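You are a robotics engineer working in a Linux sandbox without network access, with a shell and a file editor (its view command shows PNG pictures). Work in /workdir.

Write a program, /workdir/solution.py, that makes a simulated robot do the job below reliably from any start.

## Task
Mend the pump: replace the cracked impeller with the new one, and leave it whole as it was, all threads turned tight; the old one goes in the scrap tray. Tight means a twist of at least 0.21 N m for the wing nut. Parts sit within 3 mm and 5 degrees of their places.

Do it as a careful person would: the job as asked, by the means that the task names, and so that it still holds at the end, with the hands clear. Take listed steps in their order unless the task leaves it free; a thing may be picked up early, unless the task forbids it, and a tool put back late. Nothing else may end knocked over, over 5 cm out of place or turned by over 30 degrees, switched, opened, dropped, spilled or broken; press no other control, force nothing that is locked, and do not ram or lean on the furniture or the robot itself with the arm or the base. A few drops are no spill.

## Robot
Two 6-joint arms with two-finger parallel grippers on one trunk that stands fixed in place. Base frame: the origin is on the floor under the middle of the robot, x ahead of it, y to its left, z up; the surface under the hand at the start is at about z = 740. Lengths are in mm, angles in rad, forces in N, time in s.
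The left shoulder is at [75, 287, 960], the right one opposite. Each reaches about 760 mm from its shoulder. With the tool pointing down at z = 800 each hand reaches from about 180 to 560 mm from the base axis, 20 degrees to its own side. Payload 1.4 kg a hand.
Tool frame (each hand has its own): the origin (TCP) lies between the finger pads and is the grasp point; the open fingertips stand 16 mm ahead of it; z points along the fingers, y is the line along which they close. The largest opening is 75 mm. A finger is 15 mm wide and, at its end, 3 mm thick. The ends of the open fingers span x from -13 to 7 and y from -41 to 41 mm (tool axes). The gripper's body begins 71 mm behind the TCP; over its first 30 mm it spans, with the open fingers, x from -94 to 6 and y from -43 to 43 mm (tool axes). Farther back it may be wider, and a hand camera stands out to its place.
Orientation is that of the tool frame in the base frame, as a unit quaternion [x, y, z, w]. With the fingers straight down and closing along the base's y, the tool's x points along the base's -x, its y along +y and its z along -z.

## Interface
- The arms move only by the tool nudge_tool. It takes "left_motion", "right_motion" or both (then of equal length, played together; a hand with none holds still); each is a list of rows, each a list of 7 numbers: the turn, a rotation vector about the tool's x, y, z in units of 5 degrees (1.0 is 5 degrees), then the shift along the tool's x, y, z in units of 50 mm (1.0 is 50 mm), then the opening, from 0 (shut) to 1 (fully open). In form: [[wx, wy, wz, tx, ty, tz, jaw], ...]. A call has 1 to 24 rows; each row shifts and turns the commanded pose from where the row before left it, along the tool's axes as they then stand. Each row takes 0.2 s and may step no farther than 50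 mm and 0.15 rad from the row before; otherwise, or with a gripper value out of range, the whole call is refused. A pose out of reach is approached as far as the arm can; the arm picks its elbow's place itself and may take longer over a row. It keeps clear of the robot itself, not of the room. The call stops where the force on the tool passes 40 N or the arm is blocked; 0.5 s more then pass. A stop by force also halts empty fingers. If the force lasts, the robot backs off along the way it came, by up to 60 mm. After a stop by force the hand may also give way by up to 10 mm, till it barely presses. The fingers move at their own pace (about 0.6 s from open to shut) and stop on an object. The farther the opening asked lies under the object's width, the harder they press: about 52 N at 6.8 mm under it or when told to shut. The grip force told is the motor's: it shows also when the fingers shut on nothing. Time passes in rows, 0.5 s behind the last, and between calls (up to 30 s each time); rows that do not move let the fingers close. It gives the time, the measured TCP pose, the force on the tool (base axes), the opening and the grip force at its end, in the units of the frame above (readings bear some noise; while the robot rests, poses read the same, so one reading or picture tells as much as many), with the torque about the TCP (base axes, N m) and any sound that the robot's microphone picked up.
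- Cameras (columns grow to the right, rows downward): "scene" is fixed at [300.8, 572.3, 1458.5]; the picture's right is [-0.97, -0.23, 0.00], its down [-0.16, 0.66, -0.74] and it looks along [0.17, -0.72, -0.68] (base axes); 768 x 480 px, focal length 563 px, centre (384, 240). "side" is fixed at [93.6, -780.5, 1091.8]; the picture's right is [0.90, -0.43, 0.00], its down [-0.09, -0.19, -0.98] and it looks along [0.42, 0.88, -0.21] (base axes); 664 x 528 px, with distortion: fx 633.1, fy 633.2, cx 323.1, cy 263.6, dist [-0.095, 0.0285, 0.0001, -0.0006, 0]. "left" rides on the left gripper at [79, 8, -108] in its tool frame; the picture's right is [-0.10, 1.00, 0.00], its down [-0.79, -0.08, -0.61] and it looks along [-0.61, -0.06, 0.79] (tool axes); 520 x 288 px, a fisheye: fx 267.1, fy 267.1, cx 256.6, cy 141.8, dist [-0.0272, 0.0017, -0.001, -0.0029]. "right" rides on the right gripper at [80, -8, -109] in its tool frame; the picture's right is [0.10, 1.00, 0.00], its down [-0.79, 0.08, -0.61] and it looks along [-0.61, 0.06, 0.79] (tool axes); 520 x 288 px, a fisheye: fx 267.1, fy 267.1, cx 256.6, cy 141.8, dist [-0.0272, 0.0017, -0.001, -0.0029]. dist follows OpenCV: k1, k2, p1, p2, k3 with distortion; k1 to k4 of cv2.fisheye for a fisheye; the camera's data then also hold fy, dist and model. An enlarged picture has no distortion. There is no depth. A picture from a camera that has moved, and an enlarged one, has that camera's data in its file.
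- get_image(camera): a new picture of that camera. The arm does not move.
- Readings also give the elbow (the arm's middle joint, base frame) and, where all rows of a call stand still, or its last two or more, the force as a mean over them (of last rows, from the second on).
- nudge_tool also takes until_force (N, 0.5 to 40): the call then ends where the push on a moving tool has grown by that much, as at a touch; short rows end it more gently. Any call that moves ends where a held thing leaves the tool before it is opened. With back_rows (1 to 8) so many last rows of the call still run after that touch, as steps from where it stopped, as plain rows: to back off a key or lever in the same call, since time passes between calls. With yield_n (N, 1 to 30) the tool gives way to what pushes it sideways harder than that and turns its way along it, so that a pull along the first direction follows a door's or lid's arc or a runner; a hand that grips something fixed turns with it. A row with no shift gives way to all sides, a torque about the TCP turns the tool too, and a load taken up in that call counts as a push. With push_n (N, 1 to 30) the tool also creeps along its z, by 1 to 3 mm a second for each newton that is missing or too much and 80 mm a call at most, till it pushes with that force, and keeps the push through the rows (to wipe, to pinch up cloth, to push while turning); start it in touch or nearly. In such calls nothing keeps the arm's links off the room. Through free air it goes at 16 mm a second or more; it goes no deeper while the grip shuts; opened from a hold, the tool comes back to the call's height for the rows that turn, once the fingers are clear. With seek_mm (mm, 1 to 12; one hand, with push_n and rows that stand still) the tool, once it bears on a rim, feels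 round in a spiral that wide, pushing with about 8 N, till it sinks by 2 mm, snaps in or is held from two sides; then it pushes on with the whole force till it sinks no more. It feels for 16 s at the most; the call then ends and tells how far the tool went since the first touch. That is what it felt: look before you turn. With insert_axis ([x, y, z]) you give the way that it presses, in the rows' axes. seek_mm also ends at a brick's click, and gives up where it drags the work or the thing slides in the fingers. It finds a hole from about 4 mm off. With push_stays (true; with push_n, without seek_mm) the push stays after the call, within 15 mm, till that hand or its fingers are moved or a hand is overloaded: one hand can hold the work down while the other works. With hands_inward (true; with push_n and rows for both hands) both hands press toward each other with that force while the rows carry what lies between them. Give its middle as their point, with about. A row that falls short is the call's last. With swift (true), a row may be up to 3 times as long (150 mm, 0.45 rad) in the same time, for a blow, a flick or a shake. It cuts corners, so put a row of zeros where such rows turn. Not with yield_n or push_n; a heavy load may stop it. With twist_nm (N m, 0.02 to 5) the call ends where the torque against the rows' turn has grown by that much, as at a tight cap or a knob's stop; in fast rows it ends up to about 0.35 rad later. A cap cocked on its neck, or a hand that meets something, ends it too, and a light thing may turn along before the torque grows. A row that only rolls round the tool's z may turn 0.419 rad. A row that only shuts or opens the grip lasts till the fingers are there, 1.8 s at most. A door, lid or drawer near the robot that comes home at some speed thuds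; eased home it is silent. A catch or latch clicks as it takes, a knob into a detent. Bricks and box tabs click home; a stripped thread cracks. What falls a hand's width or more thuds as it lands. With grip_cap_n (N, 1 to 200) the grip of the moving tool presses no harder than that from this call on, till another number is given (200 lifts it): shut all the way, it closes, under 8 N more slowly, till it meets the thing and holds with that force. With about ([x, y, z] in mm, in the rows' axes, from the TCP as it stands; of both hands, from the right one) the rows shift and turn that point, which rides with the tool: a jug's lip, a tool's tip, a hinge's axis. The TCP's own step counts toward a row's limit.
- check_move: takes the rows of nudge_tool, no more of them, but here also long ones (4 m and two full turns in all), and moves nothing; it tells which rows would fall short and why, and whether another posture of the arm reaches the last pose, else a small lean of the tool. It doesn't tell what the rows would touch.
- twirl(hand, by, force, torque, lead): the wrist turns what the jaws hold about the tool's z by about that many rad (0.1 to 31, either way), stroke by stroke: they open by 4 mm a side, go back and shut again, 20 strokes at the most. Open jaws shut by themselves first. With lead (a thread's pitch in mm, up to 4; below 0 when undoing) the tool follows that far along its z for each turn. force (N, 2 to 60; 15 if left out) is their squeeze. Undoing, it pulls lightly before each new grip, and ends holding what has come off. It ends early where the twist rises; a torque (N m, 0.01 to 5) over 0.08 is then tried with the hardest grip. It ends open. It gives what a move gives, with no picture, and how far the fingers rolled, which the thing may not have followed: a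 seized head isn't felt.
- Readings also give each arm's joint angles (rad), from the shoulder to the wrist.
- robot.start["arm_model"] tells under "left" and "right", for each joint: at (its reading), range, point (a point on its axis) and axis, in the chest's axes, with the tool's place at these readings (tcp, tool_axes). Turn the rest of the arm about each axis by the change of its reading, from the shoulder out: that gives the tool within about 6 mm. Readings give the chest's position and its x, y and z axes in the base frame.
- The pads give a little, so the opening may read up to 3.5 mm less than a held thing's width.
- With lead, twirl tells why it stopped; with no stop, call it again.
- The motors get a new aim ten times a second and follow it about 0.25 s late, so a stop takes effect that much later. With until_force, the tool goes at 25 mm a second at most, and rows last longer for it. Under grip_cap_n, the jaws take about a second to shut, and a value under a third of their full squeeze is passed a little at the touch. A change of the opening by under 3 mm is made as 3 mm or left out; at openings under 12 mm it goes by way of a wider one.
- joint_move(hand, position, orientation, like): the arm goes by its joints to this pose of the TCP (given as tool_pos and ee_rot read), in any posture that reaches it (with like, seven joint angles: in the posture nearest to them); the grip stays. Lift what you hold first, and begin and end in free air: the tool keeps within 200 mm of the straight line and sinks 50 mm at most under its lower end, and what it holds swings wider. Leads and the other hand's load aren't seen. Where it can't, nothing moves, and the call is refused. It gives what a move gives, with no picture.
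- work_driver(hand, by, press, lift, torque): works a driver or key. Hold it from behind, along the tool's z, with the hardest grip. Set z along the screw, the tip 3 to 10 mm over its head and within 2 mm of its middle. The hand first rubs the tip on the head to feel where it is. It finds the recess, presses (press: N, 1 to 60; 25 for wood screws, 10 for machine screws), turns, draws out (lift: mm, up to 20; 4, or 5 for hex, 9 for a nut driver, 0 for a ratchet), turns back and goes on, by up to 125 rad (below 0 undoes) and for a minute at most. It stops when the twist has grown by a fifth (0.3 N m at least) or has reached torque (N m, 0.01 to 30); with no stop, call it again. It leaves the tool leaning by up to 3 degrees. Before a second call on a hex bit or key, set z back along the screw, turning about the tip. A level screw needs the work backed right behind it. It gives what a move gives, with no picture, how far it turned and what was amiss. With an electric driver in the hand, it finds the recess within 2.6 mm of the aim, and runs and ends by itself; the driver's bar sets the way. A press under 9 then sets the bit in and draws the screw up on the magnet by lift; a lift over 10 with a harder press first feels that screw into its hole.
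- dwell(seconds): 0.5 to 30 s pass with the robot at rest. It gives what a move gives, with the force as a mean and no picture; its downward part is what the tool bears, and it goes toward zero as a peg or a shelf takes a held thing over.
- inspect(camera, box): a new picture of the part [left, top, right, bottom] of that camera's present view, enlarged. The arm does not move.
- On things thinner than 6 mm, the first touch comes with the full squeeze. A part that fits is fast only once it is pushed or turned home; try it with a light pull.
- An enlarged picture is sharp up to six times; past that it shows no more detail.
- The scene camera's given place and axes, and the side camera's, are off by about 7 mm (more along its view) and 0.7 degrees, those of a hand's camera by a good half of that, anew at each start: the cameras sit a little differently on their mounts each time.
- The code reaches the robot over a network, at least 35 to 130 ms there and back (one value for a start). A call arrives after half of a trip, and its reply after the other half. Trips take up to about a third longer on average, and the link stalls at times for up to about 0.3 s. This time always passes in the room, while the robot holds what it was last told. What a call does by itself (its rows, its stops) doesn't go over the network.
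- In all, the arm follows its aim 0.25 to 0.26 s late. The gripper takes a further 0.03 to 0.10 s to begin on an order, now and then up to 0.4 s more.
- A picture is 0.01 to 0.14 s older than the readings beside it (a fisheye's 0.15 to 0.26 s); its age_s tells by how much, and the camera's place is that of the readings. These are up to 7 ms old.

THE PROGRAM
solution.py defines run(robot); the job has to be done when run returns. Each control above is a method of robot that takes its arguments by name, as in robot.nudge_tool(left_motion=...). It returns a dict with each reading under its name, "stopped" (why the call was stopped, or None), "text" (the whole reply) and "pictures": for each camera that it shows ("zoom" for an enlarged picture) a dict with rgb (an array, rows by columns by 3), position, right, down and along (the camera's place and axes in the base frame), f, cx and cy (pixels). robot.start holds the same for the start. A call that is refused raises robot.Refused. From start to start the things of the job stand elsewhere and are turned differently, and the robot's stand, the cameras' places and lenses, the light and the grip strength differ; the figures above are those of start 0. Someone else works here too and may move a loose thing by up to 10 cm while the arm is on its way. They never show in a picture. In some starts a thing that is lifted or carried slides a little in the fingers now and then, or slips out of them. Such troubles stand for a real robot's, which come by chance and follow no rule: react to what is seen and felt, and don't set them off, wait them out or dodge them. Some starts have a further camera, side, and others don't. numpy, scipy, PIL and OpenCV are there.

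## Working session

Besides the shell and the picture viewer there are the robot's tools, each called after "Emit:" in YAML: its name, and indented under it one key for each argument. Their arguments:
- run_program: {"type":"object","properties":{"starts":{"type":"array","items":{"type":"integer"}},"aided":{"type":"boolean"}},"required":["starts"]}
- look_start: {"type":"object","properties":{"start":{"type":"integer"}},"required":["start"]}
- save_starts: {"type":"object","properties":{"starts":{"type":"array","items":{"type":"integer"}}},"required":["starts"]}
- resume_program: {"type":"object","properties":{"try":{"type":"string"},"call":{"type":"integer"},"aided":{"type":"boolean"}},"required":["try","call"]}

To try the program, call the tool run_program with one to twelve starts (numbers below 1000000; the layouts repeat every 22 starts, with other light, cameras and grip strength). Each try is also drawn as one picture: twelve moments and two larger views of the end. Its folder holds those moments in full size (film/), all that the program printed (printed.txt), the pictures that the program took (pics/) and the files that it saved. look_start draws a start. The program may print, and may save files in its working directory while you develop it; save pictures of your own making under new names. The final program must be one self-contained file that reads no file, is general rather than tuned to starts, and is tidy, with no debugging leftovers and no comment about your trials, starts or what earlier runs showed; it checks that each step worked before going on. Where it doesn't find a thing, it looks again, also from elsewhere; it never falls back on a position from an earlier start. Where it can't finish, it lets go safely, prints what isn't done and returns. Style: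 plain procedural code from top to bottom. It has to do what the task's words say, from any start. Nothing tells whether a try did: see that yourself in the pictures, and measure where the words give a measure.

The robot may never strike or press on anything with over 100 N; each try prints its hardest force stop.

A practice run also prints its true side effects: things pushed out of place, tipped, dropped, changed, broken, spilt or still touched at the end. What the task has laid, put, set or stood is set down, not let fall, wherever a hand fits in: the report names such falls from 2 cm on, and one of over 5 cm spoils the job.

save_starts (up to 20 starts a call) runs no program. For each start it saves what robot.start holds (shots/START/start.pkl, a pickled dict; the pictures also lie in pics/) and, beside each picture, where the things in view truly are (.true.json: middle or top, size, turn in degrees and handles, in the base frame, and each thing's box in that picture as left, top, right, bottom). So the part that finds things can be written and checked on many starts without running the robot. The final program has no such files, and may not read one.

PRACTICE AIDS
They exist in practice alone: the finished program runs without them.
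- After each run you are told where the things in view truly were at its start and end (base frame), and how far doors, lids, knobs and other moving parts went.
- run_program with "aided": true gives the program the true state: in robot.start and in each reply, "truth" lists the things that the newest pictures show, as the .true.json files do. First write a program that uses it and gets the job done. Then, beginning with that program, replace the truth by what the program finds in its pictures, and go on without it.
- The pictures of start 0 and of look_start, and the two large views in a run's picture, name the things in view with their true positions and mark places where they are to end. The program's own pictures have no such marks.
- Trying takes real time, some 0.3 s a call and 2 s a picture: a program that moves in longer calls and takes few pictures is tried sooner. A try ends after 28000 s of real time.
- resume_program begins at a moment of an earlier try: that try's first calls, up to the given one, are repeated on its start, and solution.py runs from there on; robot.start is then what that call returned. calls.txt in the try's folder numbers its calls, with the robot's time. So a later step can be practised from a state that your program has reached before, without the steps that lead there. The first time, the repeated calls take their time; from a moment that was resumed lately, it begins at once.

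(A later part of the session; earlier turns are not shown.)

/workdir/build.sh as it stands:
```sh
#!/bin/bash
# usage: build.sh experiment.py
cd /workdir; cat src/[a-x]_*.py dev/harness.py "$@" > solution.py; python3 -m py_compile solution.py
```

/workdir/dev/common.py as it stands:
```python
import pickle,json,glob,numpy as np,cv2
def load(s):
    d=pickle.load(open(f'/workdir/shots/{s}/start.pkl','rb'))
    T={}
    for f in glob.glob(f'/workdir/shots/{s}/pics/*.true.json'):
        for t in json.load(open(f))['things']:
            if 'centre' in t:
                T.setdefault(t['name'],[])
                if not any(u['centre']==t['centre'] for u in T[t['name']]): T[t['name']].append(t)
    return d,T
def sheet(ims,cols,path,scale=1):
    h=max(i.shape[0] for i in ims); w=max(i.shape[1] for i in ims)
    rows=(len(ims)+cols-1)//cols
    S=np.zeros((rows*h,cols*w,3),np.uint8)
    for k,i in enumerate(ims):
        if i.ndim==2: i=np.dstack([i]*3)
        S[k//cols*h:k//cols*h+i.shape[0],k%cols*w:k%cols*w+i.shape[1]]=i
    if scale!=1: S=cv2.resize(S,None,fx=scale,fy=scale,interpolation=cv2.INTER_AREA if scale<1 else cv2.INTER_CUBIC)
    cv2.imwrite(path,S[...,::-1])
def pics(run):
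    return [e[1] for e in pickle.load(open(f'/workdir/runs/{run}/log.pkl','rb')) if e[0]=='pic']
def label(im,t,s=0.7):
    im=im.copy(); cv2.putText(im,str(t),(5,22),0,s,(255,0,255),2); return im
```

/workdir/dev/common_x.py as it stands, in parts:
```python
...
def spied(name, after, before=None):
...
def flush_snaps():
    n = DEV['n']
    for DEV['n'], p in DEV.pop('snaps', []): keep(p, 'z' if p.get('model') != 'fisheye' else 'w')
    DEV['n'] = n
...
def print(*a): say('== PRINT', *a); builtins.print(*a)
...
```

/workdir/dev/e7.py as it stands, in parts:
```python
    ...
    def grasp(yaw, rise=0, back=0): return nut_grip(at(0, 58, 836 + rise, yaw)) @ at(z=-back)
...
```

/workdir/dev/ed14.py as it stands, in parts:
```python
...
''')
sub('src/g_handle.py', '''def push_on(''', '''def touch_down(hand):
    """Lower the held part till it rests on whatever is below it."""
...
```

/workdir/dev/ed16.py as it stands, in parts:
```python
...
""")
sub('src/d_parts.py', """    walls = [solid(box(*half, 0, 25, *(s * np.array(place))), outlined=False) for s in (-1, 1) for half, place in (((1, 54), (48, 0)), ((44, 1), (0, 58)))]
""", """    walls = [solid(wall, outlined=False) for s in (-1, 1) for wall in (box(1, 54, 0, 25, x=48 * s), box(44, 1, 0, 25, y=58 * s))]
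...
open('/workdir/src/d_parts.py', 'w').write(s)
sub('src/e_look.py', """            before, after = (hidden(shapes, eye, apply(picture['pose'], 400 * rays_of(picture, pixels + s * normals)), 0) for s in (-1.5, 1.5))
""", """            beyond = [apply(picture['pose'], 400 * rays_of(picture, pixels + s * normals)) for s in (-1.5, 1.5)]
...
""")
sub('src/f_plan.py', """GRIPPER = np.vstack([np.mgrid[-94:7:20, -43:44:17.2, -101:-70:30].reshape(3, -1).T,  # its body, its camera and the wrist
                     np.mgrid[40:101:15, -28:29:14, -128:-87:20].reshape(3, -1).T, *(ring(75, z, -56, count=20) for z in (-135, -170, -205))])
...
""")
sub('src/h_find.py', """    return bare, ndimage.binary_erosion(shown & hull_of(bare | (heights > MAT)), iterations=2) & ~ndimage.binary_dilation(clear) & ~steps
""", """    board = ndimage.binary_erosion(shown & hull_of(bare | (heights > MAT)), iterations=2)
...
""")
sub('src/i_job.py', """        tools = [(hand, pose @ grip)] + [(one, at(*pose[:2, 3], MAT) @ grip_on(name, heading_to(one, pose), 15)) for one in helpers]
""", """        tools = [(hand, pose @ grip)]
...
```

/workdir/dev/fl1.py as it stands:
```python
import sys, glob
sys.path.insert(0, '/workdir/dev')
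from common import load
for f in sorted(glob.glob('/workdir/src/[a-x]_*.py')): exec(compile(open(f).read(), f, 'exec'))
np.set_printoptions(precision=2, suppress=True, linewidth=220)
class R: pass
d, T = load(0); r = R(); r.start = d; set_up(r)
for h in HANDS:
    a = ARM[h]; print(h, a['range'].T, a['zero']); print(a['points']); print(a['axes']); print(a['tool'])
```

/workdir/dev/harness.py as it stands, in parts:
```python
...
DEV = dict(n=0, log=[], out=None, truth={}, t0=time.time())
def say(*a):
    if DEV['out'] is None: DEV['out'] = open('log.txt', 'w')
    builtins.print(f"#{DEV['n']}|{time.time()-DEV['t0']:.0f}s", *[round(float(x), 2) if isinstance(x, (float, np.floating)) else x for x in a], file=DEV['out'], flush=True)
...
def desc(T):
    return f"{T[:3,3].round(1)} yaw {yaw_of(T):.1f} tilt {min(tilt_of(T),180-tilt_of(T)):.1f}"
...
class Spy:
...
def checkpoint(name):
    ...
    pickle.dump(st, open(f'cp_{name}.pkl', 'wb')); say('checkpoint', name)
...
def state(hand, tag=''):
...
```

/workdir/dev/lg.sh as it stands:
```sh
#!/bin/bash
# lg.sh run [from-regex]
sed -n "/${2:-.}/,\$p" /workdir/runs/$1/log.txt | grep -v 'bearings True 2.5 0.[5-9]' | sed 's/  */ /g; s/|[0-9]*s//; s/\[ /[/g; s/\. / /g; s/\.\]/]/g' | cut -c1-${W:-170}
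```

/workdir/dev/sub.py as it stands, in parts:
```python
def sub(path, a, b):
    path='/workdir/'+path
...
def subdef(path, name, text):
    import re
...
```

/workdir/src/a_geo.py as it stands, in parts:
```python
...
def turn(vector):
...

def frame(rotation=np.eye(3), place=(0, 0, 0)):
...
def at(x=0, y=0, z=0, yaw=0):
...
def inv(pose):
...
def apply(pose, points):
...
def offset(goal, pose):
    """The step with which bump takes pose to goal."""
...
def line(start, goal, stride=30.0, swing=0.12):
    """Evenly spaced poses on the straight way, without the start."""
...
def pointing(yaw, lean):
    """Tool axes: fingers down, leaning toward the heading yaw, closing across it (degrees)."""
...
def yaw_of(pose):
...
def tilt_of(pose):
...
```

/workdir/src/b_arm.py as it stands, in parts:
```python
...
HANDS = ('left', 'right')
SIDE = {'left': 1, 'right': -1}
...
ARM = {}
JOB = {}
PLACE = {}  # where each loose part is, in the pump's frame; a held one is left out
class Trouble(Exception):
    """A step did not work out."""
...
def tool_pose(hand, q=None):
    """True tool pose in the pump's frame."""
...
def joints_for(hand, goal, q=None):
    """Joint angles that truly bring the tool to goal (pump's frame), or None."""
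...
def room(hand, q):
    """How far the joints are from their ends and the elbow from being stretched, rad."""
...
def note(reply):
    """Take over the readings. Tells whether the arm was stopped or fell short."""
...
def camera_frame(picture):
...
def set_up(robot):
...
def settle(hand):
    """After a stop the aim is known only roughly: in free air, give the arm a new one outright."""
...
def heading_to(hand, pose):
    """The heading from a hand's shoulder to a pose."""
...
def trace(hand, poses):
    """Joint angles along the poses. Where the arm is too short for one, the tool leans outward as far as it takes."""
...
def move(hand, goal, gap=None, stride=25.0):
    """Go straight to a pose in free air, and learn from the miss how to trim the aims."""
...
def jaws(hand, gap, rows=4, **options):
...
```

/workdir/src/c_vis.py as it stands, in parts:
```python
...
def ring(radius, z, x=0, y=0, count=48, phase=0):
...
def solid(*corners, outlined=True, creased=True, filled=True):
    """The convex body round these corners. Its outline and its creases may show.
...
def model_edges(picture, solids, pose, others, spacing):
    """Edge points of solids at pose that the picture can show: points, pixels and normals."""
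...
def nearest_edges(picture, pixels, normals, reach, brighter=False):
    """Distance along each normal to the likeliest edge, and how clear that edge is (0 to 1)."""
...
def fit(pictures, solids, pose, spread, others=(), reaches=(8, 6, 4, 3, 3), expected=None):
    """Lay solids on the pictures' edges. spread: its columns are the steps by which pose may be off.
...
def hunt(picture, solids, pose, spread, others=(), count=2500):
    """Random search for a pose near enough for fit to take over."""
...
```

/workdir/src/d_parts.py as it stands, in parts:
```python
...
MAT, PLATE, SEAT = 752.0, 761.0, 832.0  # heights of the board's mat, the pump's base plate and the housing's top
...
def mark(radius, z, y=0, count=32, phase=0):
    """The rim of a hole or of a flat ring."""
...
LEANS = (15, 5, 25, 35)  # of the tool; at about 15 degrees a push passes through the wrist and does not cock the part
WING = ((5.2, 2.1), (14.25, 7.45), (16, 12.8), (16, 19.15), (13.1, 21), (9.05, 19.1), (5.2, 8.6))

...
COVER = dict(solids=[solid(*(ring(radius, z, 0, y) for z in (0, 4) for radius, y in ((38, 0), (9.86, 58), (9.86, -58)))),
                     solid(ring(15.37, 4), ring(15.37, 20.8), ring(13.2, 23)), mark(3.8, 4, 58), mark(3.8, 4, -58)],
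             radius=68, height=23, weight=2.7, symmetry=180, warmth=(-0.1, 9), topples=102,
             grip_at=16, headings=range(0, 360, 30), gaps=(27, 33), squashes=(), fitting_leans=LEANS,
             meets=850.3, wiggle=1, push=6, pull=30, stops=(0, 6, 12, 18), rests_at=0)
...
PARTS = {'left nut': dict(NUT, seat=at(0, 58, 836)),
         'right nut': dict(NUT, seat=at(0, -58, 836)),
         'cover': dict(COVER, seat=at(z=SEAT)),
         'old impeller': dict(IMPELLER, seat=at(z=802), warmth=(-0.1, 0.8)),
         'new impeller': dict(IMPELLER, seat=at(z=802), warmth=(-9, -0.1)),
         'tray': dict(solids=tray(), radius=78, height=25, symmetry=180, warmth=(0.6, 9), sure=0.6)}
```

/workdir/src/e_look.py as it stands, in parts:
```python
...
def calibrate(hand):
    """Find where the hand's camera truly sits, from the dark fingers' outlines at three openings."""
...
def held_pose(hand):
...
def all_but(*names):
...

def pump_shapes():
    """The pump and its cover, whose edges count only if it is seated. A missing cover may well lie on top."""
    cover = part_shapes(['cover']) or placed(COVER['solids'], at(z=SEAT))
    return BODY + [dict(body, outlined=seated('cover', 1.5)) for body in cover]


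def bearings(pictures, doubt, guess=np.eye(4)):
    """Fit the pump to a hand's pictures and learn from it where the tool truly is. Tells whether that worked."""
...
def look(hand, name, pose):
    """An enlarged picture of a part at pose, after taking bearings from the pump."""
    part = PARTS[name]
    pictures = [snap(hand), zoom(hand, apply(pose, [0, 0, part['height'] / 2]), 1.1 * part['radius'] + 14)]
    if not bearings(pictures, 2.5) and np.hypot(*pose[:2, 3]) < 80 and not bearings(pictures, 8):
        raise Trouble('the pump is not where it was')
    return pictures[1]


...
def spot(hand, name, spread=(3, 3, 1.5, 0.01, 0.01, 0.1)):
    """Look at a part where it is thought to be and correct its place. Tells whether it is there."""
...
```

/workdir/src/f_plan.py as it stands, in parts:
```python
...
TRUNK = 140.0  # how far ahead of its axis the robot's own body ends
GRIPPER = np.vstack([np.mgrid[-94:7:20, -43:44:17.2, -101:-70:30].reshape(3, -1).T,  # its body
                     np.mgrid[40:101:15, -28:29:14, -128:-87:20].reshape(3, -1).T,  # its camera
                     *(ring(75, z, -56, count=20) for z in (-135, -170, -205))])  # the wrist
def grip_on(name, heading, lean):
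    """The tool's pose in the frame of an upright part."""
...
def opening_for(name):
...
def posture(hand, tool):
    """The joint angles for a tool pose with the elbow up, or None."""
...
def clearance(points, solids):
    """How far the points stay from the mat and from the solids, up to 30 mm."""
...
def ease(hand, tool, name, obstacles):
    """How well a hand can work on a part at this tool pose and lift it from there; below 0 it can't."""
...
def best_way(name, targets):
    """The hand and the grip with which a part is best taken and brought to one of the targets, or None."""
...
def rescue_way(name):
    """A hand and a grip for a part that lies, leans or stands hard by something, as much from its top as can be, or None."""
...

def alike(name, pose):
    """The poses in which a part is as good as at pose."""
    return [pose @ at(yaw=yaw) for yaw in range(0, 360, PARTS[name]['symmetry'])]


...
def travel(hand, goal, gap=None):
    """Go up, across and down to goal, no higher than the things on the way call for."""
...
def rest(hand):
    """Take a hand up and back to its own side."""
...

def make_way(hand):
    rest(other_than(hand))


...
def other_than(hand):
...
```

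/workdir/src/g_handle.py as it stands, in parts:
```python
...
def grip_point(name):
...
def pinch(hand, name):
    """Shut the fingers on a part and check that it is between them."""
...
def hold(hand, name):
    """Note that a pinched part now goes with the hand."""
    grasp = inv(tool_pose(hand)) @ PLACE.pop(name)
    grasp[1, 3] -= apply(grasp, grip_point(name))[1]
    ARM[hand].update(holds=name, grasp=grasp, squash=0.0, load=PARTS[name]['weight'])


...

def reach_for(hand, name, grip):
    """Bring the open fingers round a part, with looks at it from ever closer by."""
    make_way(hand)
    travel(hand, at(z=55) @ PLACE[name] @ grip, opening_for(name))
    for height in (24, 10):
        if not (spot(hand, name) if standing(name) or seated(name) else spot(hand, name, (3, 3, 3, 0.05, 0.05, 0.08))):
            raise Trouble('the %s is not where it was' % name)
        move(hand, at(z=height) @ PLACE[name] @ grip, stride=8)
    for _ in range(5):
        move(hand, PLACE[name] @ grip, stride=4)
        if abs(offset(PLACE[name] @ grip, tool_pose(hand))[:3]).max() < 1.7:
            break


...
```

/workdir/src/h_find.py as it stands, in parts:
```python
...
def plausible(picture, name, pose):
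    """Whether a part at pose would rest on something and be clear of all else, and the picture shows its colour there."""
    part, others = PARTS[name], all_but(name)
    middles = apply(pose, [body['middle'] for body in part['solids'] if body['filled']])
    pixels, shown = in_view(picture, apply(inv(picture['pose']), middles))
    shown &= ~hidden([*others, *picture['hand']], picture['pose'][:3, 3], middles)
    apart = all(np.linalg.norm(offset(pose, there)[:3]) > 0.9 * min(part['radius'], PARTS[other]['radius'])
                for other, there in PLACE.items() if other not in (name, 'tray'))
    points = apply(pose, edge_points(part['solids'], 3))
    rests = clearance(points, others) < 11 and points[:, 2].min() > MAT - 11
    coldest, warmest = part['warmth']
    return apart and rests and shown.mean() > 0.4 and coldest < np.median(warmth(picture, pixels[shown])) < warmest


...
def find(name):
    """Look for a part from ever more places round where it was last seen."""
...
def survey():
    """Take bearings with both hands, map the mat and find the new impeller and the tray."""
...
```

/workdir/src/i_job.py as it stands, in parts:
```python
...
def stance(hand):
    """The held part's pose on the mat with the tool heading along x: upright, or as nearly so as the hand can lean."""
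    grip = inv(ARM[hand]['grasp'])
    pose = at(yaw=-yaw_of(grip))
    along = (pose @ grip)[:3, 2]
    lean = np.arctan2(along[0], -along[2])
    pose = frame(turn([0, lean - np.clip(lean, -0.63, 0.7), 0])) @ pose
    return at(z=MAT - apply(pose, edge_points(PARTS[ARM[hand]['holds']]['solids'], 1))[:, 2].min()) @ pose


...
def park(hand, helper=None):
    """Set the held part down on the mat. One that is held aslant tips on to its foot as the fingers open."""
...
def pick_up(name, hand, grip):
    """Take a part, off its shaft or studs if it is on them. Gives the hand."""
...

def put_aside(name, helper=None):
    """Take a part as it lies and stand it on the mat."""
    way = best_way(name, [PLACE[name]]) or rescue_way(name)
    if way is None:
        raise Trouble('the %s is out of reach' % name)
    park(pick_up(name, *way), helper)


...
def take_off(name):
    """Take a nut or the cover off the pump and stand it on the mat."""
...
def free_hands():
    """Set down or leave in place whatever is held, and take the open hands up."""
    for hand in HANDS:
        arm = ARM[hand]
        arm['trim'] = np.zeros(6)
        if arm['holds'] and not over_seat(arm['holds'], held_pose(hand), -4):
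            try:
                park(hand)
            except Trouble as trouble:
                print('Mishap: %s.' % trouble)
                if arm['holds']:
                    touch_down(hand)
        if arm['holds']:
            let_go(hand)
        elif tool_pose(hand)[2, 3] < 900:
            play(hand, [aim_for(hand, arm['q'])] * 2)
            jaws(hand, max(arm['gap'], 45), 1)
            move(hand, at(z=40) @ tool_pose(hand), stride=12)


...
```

```bash
cd /workdir/dev; cat > fl2.py <<'EOF'
exec(open('fl1.py').read().split('for h in HANDS')[0])
JOB['stand'] = at(0)
def post(hand, tool):
    heading = heading_to(hand, tool @ at(z=-150)); best = None
    for pitch in (0.3,):
        for roll in (-1.4, 1.4):
            q = joints_for(hand, tool, np.array([SIDE[hand] * np.radians(-heading), 0.4, 1.5, pitch, 1.57, roll]))
            if best is None or room(hand, q) > room(hand, best): best = q
    return best
for lean in (55, 65):
  print('lean', lean)
  for x in range(290, 600, 50):
    row = []
    for y in range(-350, 1, 70):
        ok = []
        for hand in HANDS:
            hs = []
            for heading in range(-120, 121, 20):
                tools = [at(x, y, 773, heading) @ at(-28) @ pointing(0, lean) @ at(yaw=r) for r in (90, -90)]
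                if min(apply(t, GRIPPER)[:, 0].min() for t in tools) > TRUNK and min(room(hand, post(hand, t)) for t in tools) > 0.12: hs.append(heading)
            ok.append(f"{hand[0]}{hs[0]}..{hs[-1]}({len(hs)})" if hs else '')
        row.append(f"{' '.join(ok):28s}")
    print(x, *row)
  print(apply(at(z=773) @ pointing(0, lean) @ at(yaw=90), GRIPPER)[:, 2].min())
EOF
time python3 fl2.py
```

```text
lean 55
290                               r120..120(1)                                                                                                                                   
340 l-80..-80(1)                 l-80..-80(1)                 l-80..-80(1)                 l-80..-80(1)                 l-80..-80(1)                                             
390 l-60..-60(1)                 l-80..-40(3)                 l-80..-40(3)                 l-80..-40(3)                 l-60..-40(2) r40..60(2)      l-60..-40(2) r40..60(2)     
440  r-20..0(2)                  l-80..-40(3) r-20..20(3)     l-80..-40(3) r0..20(2)       l-60..-40(2) r0..40(3)       l-60..-20(3) r20..40(2)      l-60..-20(3) r20..60(3)     
490  r-20..20(3)                 l-60..-40(2) r-20..20(3)     l-60..-40(2) r0..20(2)       l-60..-20(3) r0..40(3)       l-60..-20(3) r20..40(2)      l-60..-20(3) r20..60(3)     
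540  r-20..20(3)                  r-20..20(3)                 l-60..-20(3) r0..20(2)       l-60..-20(3) r0..40(3)       l-60..-20(3) r0..40(3)       l-60..-20(3) r20..60(3)     
590  r-20..20(3)                  r-20..20(3)                 l-40..-40(1) r0..20(2)       l-60..-20(3) r0..40(3)       l-60..-20(3) r0..40(3)       l-40..-20(2) r20..40(2)     
778.5003890764976
lean 65
290 l-100..-100(1)               l-100..-100(1)                                                                                                                                  
340 l-80..-80(1)                 l-80..-80(1)                 l-80..-80(1)                 l-80..-80(1)                 l-80..-80(1)                                             
390 l-80..-60(2)                 l-80..-60(2)                 l-80..-60(2)                 l-80..-60(2)                 l-80..-60(2)                                             
440 l-60..-60(1)                 l-80..-40(3)                 l-80..-20(4)                 l-80..-20(4)                 l-60..-20(3) r60..60(1)      l-60..-20(3) r20..60(3)     
490  r20..20(1)                  l-60..-40(2)                 l-80..-20(4) r40..40(1)      l-60..-20(3) r0..40(3)       l-60..-20(3) r0..60(4)       l-60..-20(3) r20..60(3)     
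540  r-20..20(3)                 l-60..-40(2) r-20..20(3)     l-60..-20(3) r-20..40(4)     l-60..-20(3) r0..40(3)       l-60..-20(3) r0..40(3)       l-60..0(4) r0..60(4)        
590  r-20..20(3)                  r-20..20(3)                 l-60..-40(2) r-20..40(4)     l-60..-20(3) r0..40(3)       l-60..-20(3) r0..40(3)       l-60..0(4) r0..60(4)        
762.0803813072457
real	0m22.125s
user	0m22.006s
sys	0m0.050s
```

Emit:
save_starts:
  starts: [219]

```text
shots/219: start.pkl, pics/000_scene.true.json, pics/000_right.true.json, pics/000_left.true.json, pics/000_side.true.json
```

```bash
cd /workdir/dev; sed -n 296,306p ../runs/050_start219/calls.txt; cat > fl3.py <<'EOF'
exec(open('fl1.py').read().split('for h in HANDS')[0])
import json
from common import sheet
run = '/workdir/runs/050_start219'
calls = [l.split() for l in open(run + '/calls.txt')]
shots = [int(c[0]) for c in calls if c[3] in ('get_image', 'inspect')]
fs = sorted([f for f in glob.glob(run + '/pics/*.png') if not f.split('/')[-1].startswith('000')], key=lambda f: int(f.split('/')[-1].split('_')[0]))
F = dict(zip(shots, fs)); ims = []
for n in (314, 317, 456, 474):
    j = json.load(open(F[n][:-4] + '.json')); p = dict(j, rgb=cv2.imread(F[n])[..., ::-1].copy(), blur=1.0, hand=[]); p['pose'] = camera_frame(p)
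    plate = COVER['solids'][:2] + [mark(3.8, 0, 58), mark(3.8, 0, -58)]
    pose = at(368, -172, 775, 18) @ frame(turn([0, np.pi, 0]))
    sp = np.diag([8, 8, 5, .04, .04, .08])
    pose = hunt(p, plate, pose, sp, [], 6000); pose, share, _ = fit([p], plate, pose, sp * 2)
    out = []
    for r in np.arange(9, 13.1, .25):
        _, px, nr = model_edges(p, [mark(r, 0)], pose, [], 2); d, w = nearest_edges(p, px, nr, 6); out.append((round(float(np.mean(abs(d))), 2), float(r)))
    print(n, pose[:3, 3], tilt_of(pose), share, sorted(out)[:3])
    im = p['rgb'].copy()
    for u, v in model_edges(p, plate + [mark(min(out)[1], 0)], pose, [], 3)[1].round().astype(int): im[v, u] = 0, 255, 0
    ims.append(im)
sheet(ims, 2, '/workdir/v/a.png')
EOF
python3 fl3.py
```

```text
296 424.6 s nudge_tool
297 425.9 s nudge_tool
298 428.3 s nudge_tool
299 429.2 s nudge_tool
300 430.2 s nudge_tool
301 432.0 s nudge_tool
302 434.1 s nudge_tool
303 434.9 s joint_move
304 436.1 s nudge_tool
305 436.1 s get_image
306 436.4 s inspect
314 [ 371.72 -165.8   776.38] 177.52873285742234 0.7986348122866894 [(0.35, 11.5), (0.47, 11.25), (0.71, 11.75)]
317 [ 370.63 -165.84  776.09] 177.27507167349356 0.8498523594320316 [(0.22, 11.5), (0.38, 11.25), (0.78, 11.75)]
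456 [ 371.92 -166.95  776.12] 177.76477164218858 0.8067796610169492 [(0.37, 11.5), (0.51, 11.25), (0.69, 11.75)]
474 [ 370.28 -165.24  775.87] 177.3498430437104 0.850336257106374 [(0.22, 11.5), (0.39, 11.25), (0.76, 11.75)]
```

View /workdir/v/a.png

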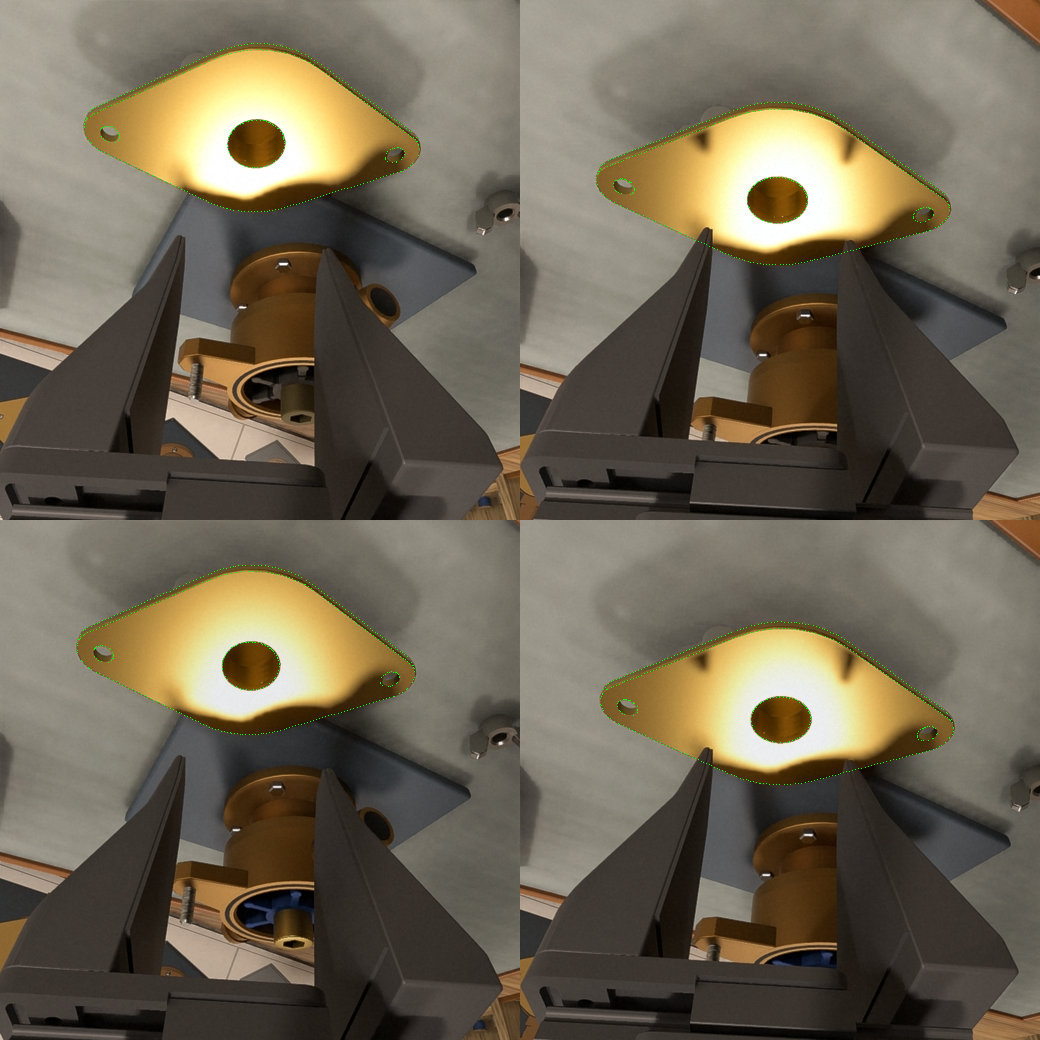

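```bash
cd /workdir/dev; cat > fl4.py <<'EOF'
exec(open('fl1.py').read().split('for h in HANDS')[0])
JOB['stand'] = at(0)
OVER = frame(turn([0, np.pi, 0]))
def rim(h, s, lean=20): return OVER @ at(23 * s, 0, -7) @ pointing(h, lean) @ at(0.7, 0, -16)
def post(hand, tool):
    heading = heading_to(hand, tool @ at(z=-180))
    return joints_for(hand, tool, np.array([SIDE[hand] * np.radians(-heading), 0.4, 1.5, 0, 1.57, 0]))
res = []
giver, taker = 'right', 'left'
for x, z, yaw, lean, roll in product((400, 450, 500), (950, 1000, 1050), (60, 75, 90), (60, 75, 90, 100), (0, 30, -30, 60, -60, 90, -90)):
    tool = at(x, -20, z) @ pointing(yaw, lean) @ at(yaw=roll)
    qa = post(giver, tool); ra = room(giver, qa)
    if ra < 0.15: continue
    cover = tool @ inv(rim(90, 1))
    for h, l in product(range(0, 360, 30), (15,)):
        t = cover @ grip_on('cover', h, l)
        if t[2, 0] > 0.3: continue
        qb = post(taker, t); rb = room(taker, qb)
        low = min(apply(k, GRIPPER)[:, 2].min() for k in (t, tool))
        if rb > 0.1: res.append((round(min(ra, rb), 2), x, z, yaw, lean, roll, h, l, round(low), qa.round(2), qb.round(2)))
res.sort(key=lambda r: -r[0])
for r in res[:14]: print(*r)
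print()
for r in [r for r in res if r[5] == 0][:10]: print(*r)
EOF
time python3 fl4.py
```

```text
0.49 400 1050 75 90 90 90 15 975 [ 0.31  0.27  2.25 -0.95  0.57  1.57] [ 0.35  0.18  2.26 -0.86  0.7   1.57]
0.49 450 1050 75 90 90 90 15 975 [ 0.27  0.42  2.03 -0.88  0.53  1.57] [ 0.31  0.33  2.05 -0.81  0.66  1.57]
0.47 450 1000 75 90 90 90 15 925 [ 0.27  0.55  2.08 -1.06  0.53  1.57] [ 0.31  0.46  2.12 -1.    0.66  1.57]
0.47 500 1000 75 90 90 90 15 925 [ 0.24  0.69  1.83 -0.95  0.5   1.57] [ 0.27  0.59  1.88 -0.9   0.62  1.57]
0.47 500 1050 75 90 90 60 15 975 [ 0.24  0.57  1.79 -0.79  0.5   1.57] [ 0.27  0.54  1.83 -1.03  0.6   1.25]
0.47 500 1050 75 90 90 90 15 975 [ 0.24  0.57  1.79 -0.79  0.5   1.57] [ 0.27  0.49  1.81 -0.73  0.62  1.57]
0.44 450 1050 75 90 90 60 15 975 [ 0.27  0.42  2.03 -0.88  0.53  1.57] [ 0.31  0.38  2.07 -1.1   0.63  1.24]
0.44 500 950 75 90 90 90 15 875 [ 0.24  0.82  1.85 -1.09  0.5   1.57] [ 0.27  0.72  1.91 -1.06  0.62  1.57]
0.39 400 1050 75 90 90 60 15 975 [ 0.31  0.27  2.25 -0.95  0.57  1.57] [ 0.35  0.23  2.28 -1.14  0.68  1.23]
0.38 400 1000 75 90 90 90 15 925 [ 0.31  0.43  2.3  -1.16  0.57  1.57] [ 0.35  0.32  2.33 -1.08  0.7   1.57]
0.36 400 1050 60 90 90 90 15 975 [ 0.37  0.14  2.42 -0.99  0.89  1.57] [ 0.31  0.34  2.03 -0.81  0.4   1.57]
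0.34 500 1000 75 90 90 60 15 925 [ 0.24  0.69  1.83 -0.95  0.5   1.57] [ 0.27  0.65  1.88 -1.19  0.6   1.25]
0.33 450 1000 60 90 90 90 15 925 [ 0.32  0.44  2.27 -1.14  0.84  1.57] [ 0.28  0.6   1.86 -0.9   0.36  1.57]
0.33 450 1050 60 90 90 90 15 975 [ 0.32  0.29  2.22 -0.94  0.84  1.57] [ 0.28  0.5   1.8  -0.73  0.36  1.57]

real	0m12.906s
user	0m12.859s
sys	0m0.047s
```

```bash
cd /workdir; cat > dev/ed17.py <<'EOF'
import sys; sys.path.insert(0, '/workdir/dev')
from sub import sub, subdef
sub('src/d_parts.py', """                     solid(ring(15.37, 4), ring(15.37, 20.8), ring(13.2, 23)), mark(3.8, 4, 58), mark(3.8, 4, -58)],
             radius=68, height=23, weight=2.7, symmetry=180, warmth=(-0.1, 9), topples=102,
""", """                     solid(ring(15.37, 4), ring(15.37, 20.8), ring(13.2, 23)), mark(11.5, 0),
                     *(mark(3.8, z, y) for z in (0, 4) for y in (58, -58))],
             radius=68, height=23, weight=2.7, symmetry=180, warmth=(-0.1, 9), topples=180,
""")
sub('src/d_parts.py', "WING = (", "OVER = frame(turn([0, np.pi, 0]))  # turns a part upside down\nWING = (")
sub('src/e_look.py', '''def pump_shapes():''', '''def overturned(pose):
    return tilt_of(pose) > 130


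def pump_shapes():''')
sub('src/e_look.py', """    if not bearings(pictures, 2.5) and np.hypot(*pose[:2, 3]) < 80 and not bearings(pictures, 8):
""", """    at_pump = np.hypot(*pose[:2, 3]) < 80 and pose[2, 3] < SEAT + 90
    if not bearings(pictures, 2.5) and at_pump and not bearings(pictures, 8):
""")
sub('src/f_plan.py', '''def alike(name, pose):''', '''def rim_way(name):
    """A hand and a grip for the overturned cover, with one finger in its hollow and one on its rim, or None."""
    obstacles, ways = all_but(name), []
    for hand, side, askew, heading, lean in product(HANDS, (0, 180), (0, 20, -20), (90, -90), (20, 8, 32)):
        grip = OVER @ at(yaw=side + askew) @ at(23, 0, -7) @ pointing(heading, lean) @ at(0.7, 0, -16)
        free = ease(hand, PLACE[name] @ grip, name, obstacles)
        if free > 0:
            ways.append((free - 0.005 * abs(lean - 20) - 0.002 * abs(askew), hand, grip))
    return max(ways, key=lambda way: way[0])[1:] if ways else None


def alike(name, pose):''')
sub('src/f_plan.py', '''def make_way(hand):''', '''def hand_over_poses(hand):
    """The tool's poses for passing a part to the other hand: first pointing down, then level and facing it."""
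    side, base = SIDE[hand], inv(JOB['stand'])
    return (base @ at(430, side * 170, 970) @ pointing(0, 10),
            base @ at(470, side * 20, 970) @ pointing(-side * 75, 90) @ at(yaw=-side * 90))


def withdraw(hand):
    """Draw a level hand back from the other one and point it down again; an empty one goes to its own side."""
    empty = not ARM[hand]['holds']
    if empty:
        jaws(hand, 45, 1)
    move(hand, tool_pose(hand) @ at(z=-40), stride=12)
    move(hand, hand_over_poses(hand)[0])
    if empty:
        rest(hand)


def make_way(hand):''')
sub('src/g_handle.py', """    grasp[1, 3] -= apply(grasp, grip_point(name))[1]
""", """    if not overturned(OVER @ grasp):
        grasp[1, 3] -= apply(grasp, grip_point(name))[1]
""")
sub('src/h_find.py', """    rests = clearance(points, others) < 11 and points[:, 2].min() > MAT - 11
""", """    least = -6 if overturned(pose) else -np.inf
    rests = least < clearance(points, others) < 11 and points[:, 2].min() > MAT - 11
""")
sub('src/i_job.py', '''    """The held part's pose on the mat with the tool heading along x: upright, or as nearly so as the hand can lean."""
    grip = inv(ARM[hand]['grasp'])
    pose = at(yaw=-yaw_of(grip))
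''', '''    """The held part's pose on the mat with the tool heading along x: upright, or as nearly so as the hand can lean.
    A part that is held from below stays upside down."""
    grip = inv(ARM[hand]['grasp'])
    pose = OVER if overturned(OVER @ grip) else np.eye(4)
    pose = at(yaw=-yaw_of(pose @ grip)) @ pose
''')
subdef('src/i_job.py', 'put_aside', '''
def hand_over(giver):
    """Hold out the cover that was taken from below, and take it by its boss with the other hand. Gives that hand."""
    name, taker = ARM[giver]['holds'], other_than(giver)
    ready, level = hand_over_poses(giver)
    travel(giver, ready)
    move(giver, level)
    ready, level = hand_over_poses(taker)
    travel(taker, ready, opening_for(name))
    PLACE[name] = held_pose(giver)
    grips = [grip_on(name, heading, 15) for heading in PARTS[name]['headings']]
    grip = min(grips, key=lambda grip: np.linalg.norm(offset(level, PLACE[name] @ grip)[3:]))
    for distance, doubt in ((55, 3), (30, 1), (14, 1)):
        move(taker, PLACE[name] @ at(z=distance) @ grip, stride=12)
        if not spot(taker, name, doubt * np.array([3, 3, 3, 0.03, 0.03, 0.03])):
            raise Trouble('the %s does not sit in the fingers as it should' % name)
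    close_in(taker, PLACE[name] @ grip)
    pinch(taker, name)
    hold(taker, name)
    ARM[giver].update(holds=None, load=0.0)
    withdraw(giver)
    withdraw(taker)
    return taker


def put_aside(name, helper=None):
    """Take a part as it lies and stand it on the mat."""
    upside_down = overturned(PLACE[name])
    way = rim_way(name) if upside_down else best_way(name, [PLACE[name]]) or rescue_way(name)
    if way is None:
        raise Trouble('the %s is out of reach' % name)
    hand = pick_up(name, *way)
    park(hand_over(hand) if upside_down else hand, helper)
''')
sub('src/g_handle.py', """        move(hand, at(z=height) @ PLACE[name] @ grip, stride=8)
    for _ in range(5):
        move(hand, PLACE[name] @ grip, stride=4)
        if abs(offset(PLACE[name] @ grip, tool_pose(hand))[:3]).max() < 1.7:
            break
""", """        move(hand, at(z=height) @ PLACE[name] @ grip, stride=8)
    close_in(hand, PLACE[name] @ grip)
""")
sub('src/g_handle.py', '''def reach_for(hand, name, grip):''', '''def close_in(hand, goal):
    """Go the last bit of the way, and correct till the tool is there."""
    for _ in range(5):
        move(hand, goal, stride=4)
        if abs(offset(goal, tool_pose(hand))[:3]).max() < 1.7:
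            break


def reach_for(hand, name, grip):''')
sub('src/i_job.py', '''    """Set down or leave in place whatever is held, and take the open hands up."""
''', '''    """Set down or leave in place whatever is held, and take the open hands up."""
    for hand in sorted(HANDS, key=lambda hand: bool(ARM[hand]['holds'])):
        if tilt_of(tool_pose(hand)) < 125 and tool_pose(hand)[2, 3] > 930:
            withdraw(hand)
''')
EOF
python3 dev/ed17.py; cd dev; cat > fl5.py <<'EOF'
exec(open('fl1.py').read().split('for h in HANDS')[0])
JOB['stand'] = at(455, -100)
def go(hand, goal):
    A = trace(hand, line(tool_pose(hand), goal, 25)); ARM[hand]['q'] = A[-1]
    P = np.vstack([apply(JOB['stand'] @ tool_pose(hand, q), GRIPPER) for q in A])
    return round(min(room(hand, q) for q in A), 2), deg(offset(goal, tool_pose(hand))).round(), P.min(0).round(), P.max(0).round()
def deg(x): return np.r_[x[:3], np.degrees(x[3:])]
for giver in HANDS:
    taker = other_than(giver)
    for lean in (20, 8, 32):
        for h in HANDS: ARM[h]['q'] = posture(h, hand_over_poses(h)[0])
        print(giver, lean, *go(giver, hand_over_poses(giver)[1]))
        P = tool_pose(giver) @ inv(OVER @ at(23, 0, -7) @ pointing(90, lean) @ at(0.7, 0, -16))
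        level = hand_over_poses(taker)[1]
        grip = min([grip_on('cover', h, 15) for h in range(0, 360, 30)], key=lambda grip: np.linalg.norm(offset(level, P @ grip)[3:]))
        print('   ', *go(taker, P @ at(z=55) @ grip)); print('   ', *go(taker, P @ grip), ARM[taker]['q'])
        print('   ', *go(taker, tool_pose(taker) @ at(z=-40))); print('   ', *go(taker, hand_over_poses(taker)[0]))
EOF
python3 fl5.py; cat o3.py o4.py
```

```text
left 20 0.34 [ 0. -0.  0. -0.  0.  0.] [311.  79. 895.] [ 562.  299. 1198.]
    0.27 [-0. -0.  0. -0. -0. -0.] [ 310. -326.  872.] [ 542. -104. 1195.]
    0.29 [ 0.  0.  0.  0. -0. -0.] [ 329. -284.  872.] [ 547.  -59. 1022.] [ 0.29  0.73  2.06 -1.22  0.64  1.57]
    0.26 [-0. -0.  0.  0.  0. -0.] [ 318. -285.  872.] [ 540.  -77. 1022.]
    0.29 [-0. -0. -0.  0. -0. -0.] [ 309. -316.  890.] [ 536.  -95. 1195.]
left 8 0.34 [ 0. -0.  0. -0.  0.  0.] [311.  79. 895.] [ 562.  299. 1198.]
    0.25 [-0. -0. -0. -0.  0.  0.] [ 313. -322.  872.] [ 591. -104. 1194.]
    0.29 [-0. -0.  0. -0. -0. -0.] [ 356. -268.  872.] [ 588.  -80. 1022.] [ 0.27  0.82  1.86 -1.11  0.41  1.57]
    0.29 [ 0. -0. -0.  0. -0. -0.] [ 351. -272.  872.] [ 581. -100. 1022.]
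    0.29 [0. 0. 0. 0. 0. 0.] [ 309. -314.  890.] [ 575.  -95. 1195.]
left 32 0.34 [ 0. -0.  0. -0.  0.  0.] [311.  79. 895.] [ 562.  299. 1198.]
    0.15 [-0. -0. -0. -0.  0. -0.] [ 297. -326.  872.] [ 533.  -83. 1196.]
    0.17 [ 0.  0.  0.  0. -0. -0.] [ 303. -287.  872.] [ 509.  -30. 1022.] [ 0.34  0.66  2.22 -1.31  0.9   1.57]
    0.15 [ 0. -0.  0.  0. -0. -0.] [ 293. -286.  872.] [ 498.  -47. 1022.]
    0.29 [ 0. -0.  0.  0. -0.  0.] [ 293. -314.  891.] [ 536.  -73. 1196.]
right 20 0.34 [0. 0. 0. 0. 0. 0.] [ 311. -299.  895.] [ 562.  -79. 1198.]
    0.35 [-0. -0. -0.  0.  0.  0.] [310. 104. 918.] [ 542.  326. 1203.]
    0.44 [ 0.  0.  0.  0. -0.  0.] [329.  59. 918.] [ 547.  284. 1068.] [ 0.29  0.59  2.05 -1.07  0.64  1.57]
    0.42 [-0. -0. -0. -0. -0.  0.] [318.  77. 918.] [ 540.  285. 1068.]
    0.29 [ 0.  0. -0. -0. -0. -0.] [309.  95. 933.] [ 536.  316. 1203.]
right 8 0.34 [0. 0. 0. 0. 0. 0.] [ 311. -299.  895.] [ 562.  -79. 1198.]
    0.25 [-0.  0.  0. -0.  0.  0.] [313. 104. 918.] [ 591.  322. 1202.]
    0.29 [-0.  0.  0. -0.  0.  0.] [356.  80. 918.] [ 588.  268. 1068.] [ 0.27  0.69  1.86 -0.98  0.41  1.57]
    0.29 [ 0.  0.  0.  0. -0.  0.] [351. 100. 918.] [ 581.  272. 1068.]
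    0.29 [ 0.  0. -0. -0.  0. -0.] [309.  95. 933.] [ 575.  314. 1202.]
right 32 0.34 [0. 0. 0. 0. 0. 0.] [ 311. -299.  895.] [ 562.  -79. 1198.]
    0.33 [-0.  0.  0. -0.  0.  0.] [297.  83. 918.] [ 533.  326. 1205.]
    0.35 [ 0. -0. -0.  0.  0.  0.] [303.  30. 918.] [ 509.  287. 1068.] [ 0.34  0.5   2.21 -1.14  0.9   1.57]
    0.33 [ 0. -0.  0. -0. -0.  0.] [293.  47. 918.] [ 498.  286. 1068.]
    0.29 [-0.  0.  0.  0. -0.  0.] [293.  73. 933.] [ 536.  314. 1205.]
def run(robot):
    set_up(robot); JOB['stand'] = np.eye(4); rng = np.random.default_rng(0); out = []
    for hand in HANDS: move(hand, at(400, SIDE[hand] * 330, 920) @ pointing(0, 0))
    for i in range(700):
        hand = HANDS[i % 2]; s = SIDE[hand]
        P = at(rng.uniform(200, 380), s * rng.uniform(-100, 520), rng.uniform(765, 980))
        lean = rng.uniform(-30, 50); goal = P @ pointing(heading_to(hand, P) + rng.choice([0, 1]) * rng.uniform(-120, 120), lean)
        q = posture(hand, goal)
        if room(hand, q) < 0.03: continue
        start = ARM[hand]['aim']; mid = at(400, goal[1, 3], 920) @ pointing(0, 0)
        poses = [start, mid, at(420, goal[1, 3], goal[2, 3]) @ frame(goal[:3, :3]), goal]
        steps = [offset(inv(a) @ b, np.eye(4)).round(8) for a, b in zip(poses, poses[1:])]
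        rows = [[*(np.degrees(st[3:]) / 5).tolist(), *(st[:3] / 50).tolist(), 1] for st in steps]
        try: text = robot.check_move(**{hand + '_motion': rows})['text']
        except robot.Refused as e: text = 'REFUSED ' + str(e)
        out.append((hand, goal, q, text))
    pickle.dump(out, open('probe.pkl', 'wb'))
def run(robot):
    robot = restore(robot, CP)
    try:
        for name in NUTS[::-1]:
            hand = come_to_nut(name); angle = regrip(hand, name, 1, 6); T = []
            for i in range(22):
                angle = stroke(hand, name, angle, min(angle + 2.5, 92)); a = ARM[hand]
                T.append((round(angle_at(hand, name, tool_pose(hand))), round(float(a['torque'][2] + np.cross(tool_pose(hand)[:3, 3] - PLACE[name][:3, 3], a['force'])[2] / 1000), 2)))
            print(name, T)
            jaws(hand, SWING_GAP, 1); turn_to(hand, name, 0); move(hand, at(z=25) @ tool_pose(hand), stride=12)
    except Exception:
        import traceback; say(traceback.format_exc())
CP='040_start141/cp_768.pkl'
```

```bash
cd /workdir; sed -i 's/base @ at(430, side \* 170, 970)/base @ at(430, side * 170, 980)/; s/base @ at(470, side \* 20, 970)/base @ at(470, side * 20, 985)/' src/f_plan.py; cat > dev/p1.py <<'EOF'
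spied('rim_way', lambda r, n: say('== rim', r and r[0], r and desc(r[1]), r and desc(PLACE[n] @ r[1])))
spied('withdraw', lambda r, h: state(h, '== withdrawn ' + h))
spied('close_in', lambda r, h, g: say('close in', h, deg(offset(g, tool_pose(h))).round(1), ARM[h]['force']))
spied('hand_over', lambda r, h: say('== handed over', r, desc(held_pose(r))))
def run(robot):
    now = robot.start; spy = Spy(robot); spy.start = pickle.load(open('/workdir/shots/219/start.pkl', 'rb'))
    DEV['n'] = 304
    try:
        set_up(spy); note(now)
        for h in HANDS: ARM[h]['adrift'] = True; settle(h)
        PLACE.update({'old impeller': PARTS['old impeller']['seat'], 'left nut': at(-103, 58, MAT, 38), 'right nut': at(-89, -104, MAT, 22)})
        for h in HANDS: calibrate(h)
        survey(); find('cover'); checkpoint(DEV['n'])
        DEV['verbose'] = True
        take_off('cover')
    except Exception:
        import traceback; say(traceback.format_exc())
    finally: flush_snaps()
EOF
./build.sh dev/common_x.py dev/p1.py
```

```text
(no output)
```

Emit:
resume_program:
  try: "050_start219"
  call: 304

```text
start 219: the program ran to its end; ended at 607 s after 86 calls; force stops 0; side effects: seapump cover is still touched; picture: runs/052_start219/film.png
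truly, at the start (base frame, mm): new impeller middle [398.0, 93.0, 774.0], turned -139.0 degrees; pump cover middle [455.0, -100.0, 843.0], turned -90.0 degrees; wing nut middle [455.0, -42.0, 846.0], turned -90.0 degrees; wing nut middle [455.0, -158.0, 846.0], turned -90.0 degrees; scrap tray top [525.0, -330.0, 756.0], turned -90.0 degrees; pump body middle [455.0, -100.0, 801.0], turned -90.0 degrees; pump work board middle [455.0, -100.0, 750.0], turned -90.0 degrees; scrap tray middle [525.0, -330.0, 764.0], turned -90.0 degrees
truly, at the end (base frame, mm): new impeller middle [398.0, 93.0, 774.0], turned -139.0 degrees; pump cover middle [372.0, -175.0, 764.0], turned -65.0 degrees; wing nut middle [352.0, -42.0, 762.0], turned 128.0 degrees; wing nut middle [366.0, -204.0, 762.0], turned 112.0 degrees; cracked impeller middle [455.0, -100.0, 824.0], turned -90.0 degrees; scrap tray top [525.0, -330.0, 756.0], turned -90.0 degrees; pump body middle [455.0, -100.0, 801.0], turned -90.0 degrees; pump work board middle [455.0, -100.0, 750.0], turned -90.0 degrees; scrap tray middle [525.0, -330.0, 764.0], turned -90.0 degrees; lamp work board middle [450.0, -100.0, 516.0], turned -90.0 degrees; pump leaflet middle [775.0, -91.0, 873.0], turned -102.0 degrees
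```

```bash
cd /workdir; W=230 dev/lg.sh 052_start219 '== survey' | tail -60; ls runs/052_start219
```

```text
#365 == survey [('tray', '[69.6 -232.9 752 ] yaw 0.2 tilt 0.0', ''), ('new impeller', '[-56.6 195.2 752 ] yaw 10.6 tilt 0.0', '')]
#365 checkpoint s365
#367 travel right [-101.9 -44.4 965.7] yaw 23.6 tilt 16.0 err [-1.2 -0.1 0.7] 75.0
#368 bearings True 4 0.68 [-0.45 -0.45 0.71 -0.2 -0.46 -0.21]
#369 anyhow [-67 -49 784] (8.0, '[-80.1 -73.8 764.1] yaw -161.0 tilt 55.6')
#369 plausible cover False 1.63
#370 anyhow [-27 -13 855] (1.6, '[22.2 -50.9 896 ] yaw -78.6 tilt 89.6')
#371 anyhow [71 -257 779] (4.4, '[65.8 -217.8 835.2] yaw 25.4 tilt 39.5')
#372 anyhow [-94 159 779] (-0.8, '[-107.3 174.8 776.8] yaw -22.2 tilt 54.1')
#373 anyhow [0 0 852] (2.9, '[74.5 -31.3 916.5] yaw 63.9 tilt 73.6')
#373 == comb cover False False
#375 recognise r 68 [0 0] 0.27 [1.7 0.4 827.7] yaw -2.0 tilt 2.2
#377 travel right [-203.9 -57.4 964.7] yaw 31.2 tilt 15.9 err [0.3 -0.5 -0.3] 75.0
#378 bearings True 4 0.61 [-0.39 1.47 -0.16 0.01 -1.13 -0.37]
#379 anyhow [-91 -76 775] (18.9, '[-85 -73.7 775.2] yaw 22.4 tilt 4.8')
#379 plausible cover True 1.17
#379 plausible cover True 1.18
#379 == comb cover [-85.6 -73.9 776 ] yaw 22.4 tilt 4.8 
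#379 checkpoint 379
#379 == rim right [23 6.1 -7.8] yaw 90.0 tilt 20.0 [-108.9 -76.3 785 ] yaw -67.8 tilt 23.4
#380 nudge_tool right 20 t 597.8 [349.7, -171.7, 839.6] F [-0.3, 0.3, -0.4] T [-0.01, 0.01, 0.02] gap 75.0 0.1 
#381 nudge_tool right 3 t 599.0 [349.6, -172.0, 840.0] F [1.1, -0.3, -0.6] T [0.0, 0.02, 0.03] gap 45.0 0.0 
#381 travel right [-111.2 -76.8 839.5] yaw -67.7 tilt 23.2 err [-2.3 -0.4 -0.4] 45.0
#383 spot cover True 1 0.88 [-84.9 -74.8 775.1] yaw 22.8 tilt 4.2 [0.8 -0.9 -1 0.5 -0.2 0.3] 
#384 nudge_tool right 6 t 601.3 [349.8, -176.1, 809.6] F [1.3, 0.8, -0.2] T [0.02, 0.01, -0.02] gap 45.0 0.1 
#386 spot cover True 1 0.76 [-85.8 -74.3 775.9] yaw 22.8 tilt 3.3 [-0.9 0.5 0.9 0.8 -0.6 0 ] 
#387 nudge_tool right 4 t 603.3 [350.0, -177.0, 797.6] F [-1.0, 0.3, -0.1] T [0.01, -0.01, 0.0] gap 45.0 0.1 
#388 nudge_tool right 5 t 604.9 [349.4, -175.5, 787.6] F [1.5, 1.4, -1.9] T [0.0, 0.06, 0.02] gap 45.0 0.0 
#388 close in right [0.4 0.1 -1.1 0.2 0.1 -0.1] [1.5 1.4 -1.9]
#389 nudge_tool right 1 {'grip_cap_n': 200} t 606.0 [351.2, -176.8, 789.6] F [0.8, 0.2, 0.7] T [-0.06, 0.01, -0.02] gap 25.8 53.9 
#390 nudge_tool right 4 t 607.4 [351.2, -176.8, 789.5] F [0.2, -0.1, 1.1] T [-0.06, -0.02, 0.01] gap 25.8 54.4 
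#390 !! pinch the fingers did not close on the cover
#390 [-107.7 -78.4 787.4] yaw -67.5 tilt 22.8 F [0.2 -0.1 1.1] T [-0.06 -0.02 0.01] gap 25.8 54.4
#390 Traceback (most recent call last):
 File "solution.py", line 1917, in run
 take_off('cover')
 ~~~~~~~~^^^^^^^^^
 File "solution.py", line 1677, in take_off
 put_aside(name)
 ~~~~~~~~~^^^^^^
 File "solution.py", line 1543, in put_aside
 hand = pick_up(name, *way)
 File "solution.py", line 1506, in pick_up
 pinch(hand, name)
 ~~~~~^^^^^^^^^^^^
 File "solution.py", line 1845, in outer
 try: r = inner(*a, **k)
 ~~~~~^^^^^^^^^
 File "solution.py", line 1055, in pinch
 raise Trouble('the fingers did not close on the %s' % name)
<run_path>.Trouble: the fingers did not close on the cover

bare365.png
calls.txt
cp_379.pkl
cp_s365.pkl
film
film.png
k
log.txt
pics
printed.txt
solution.py
```

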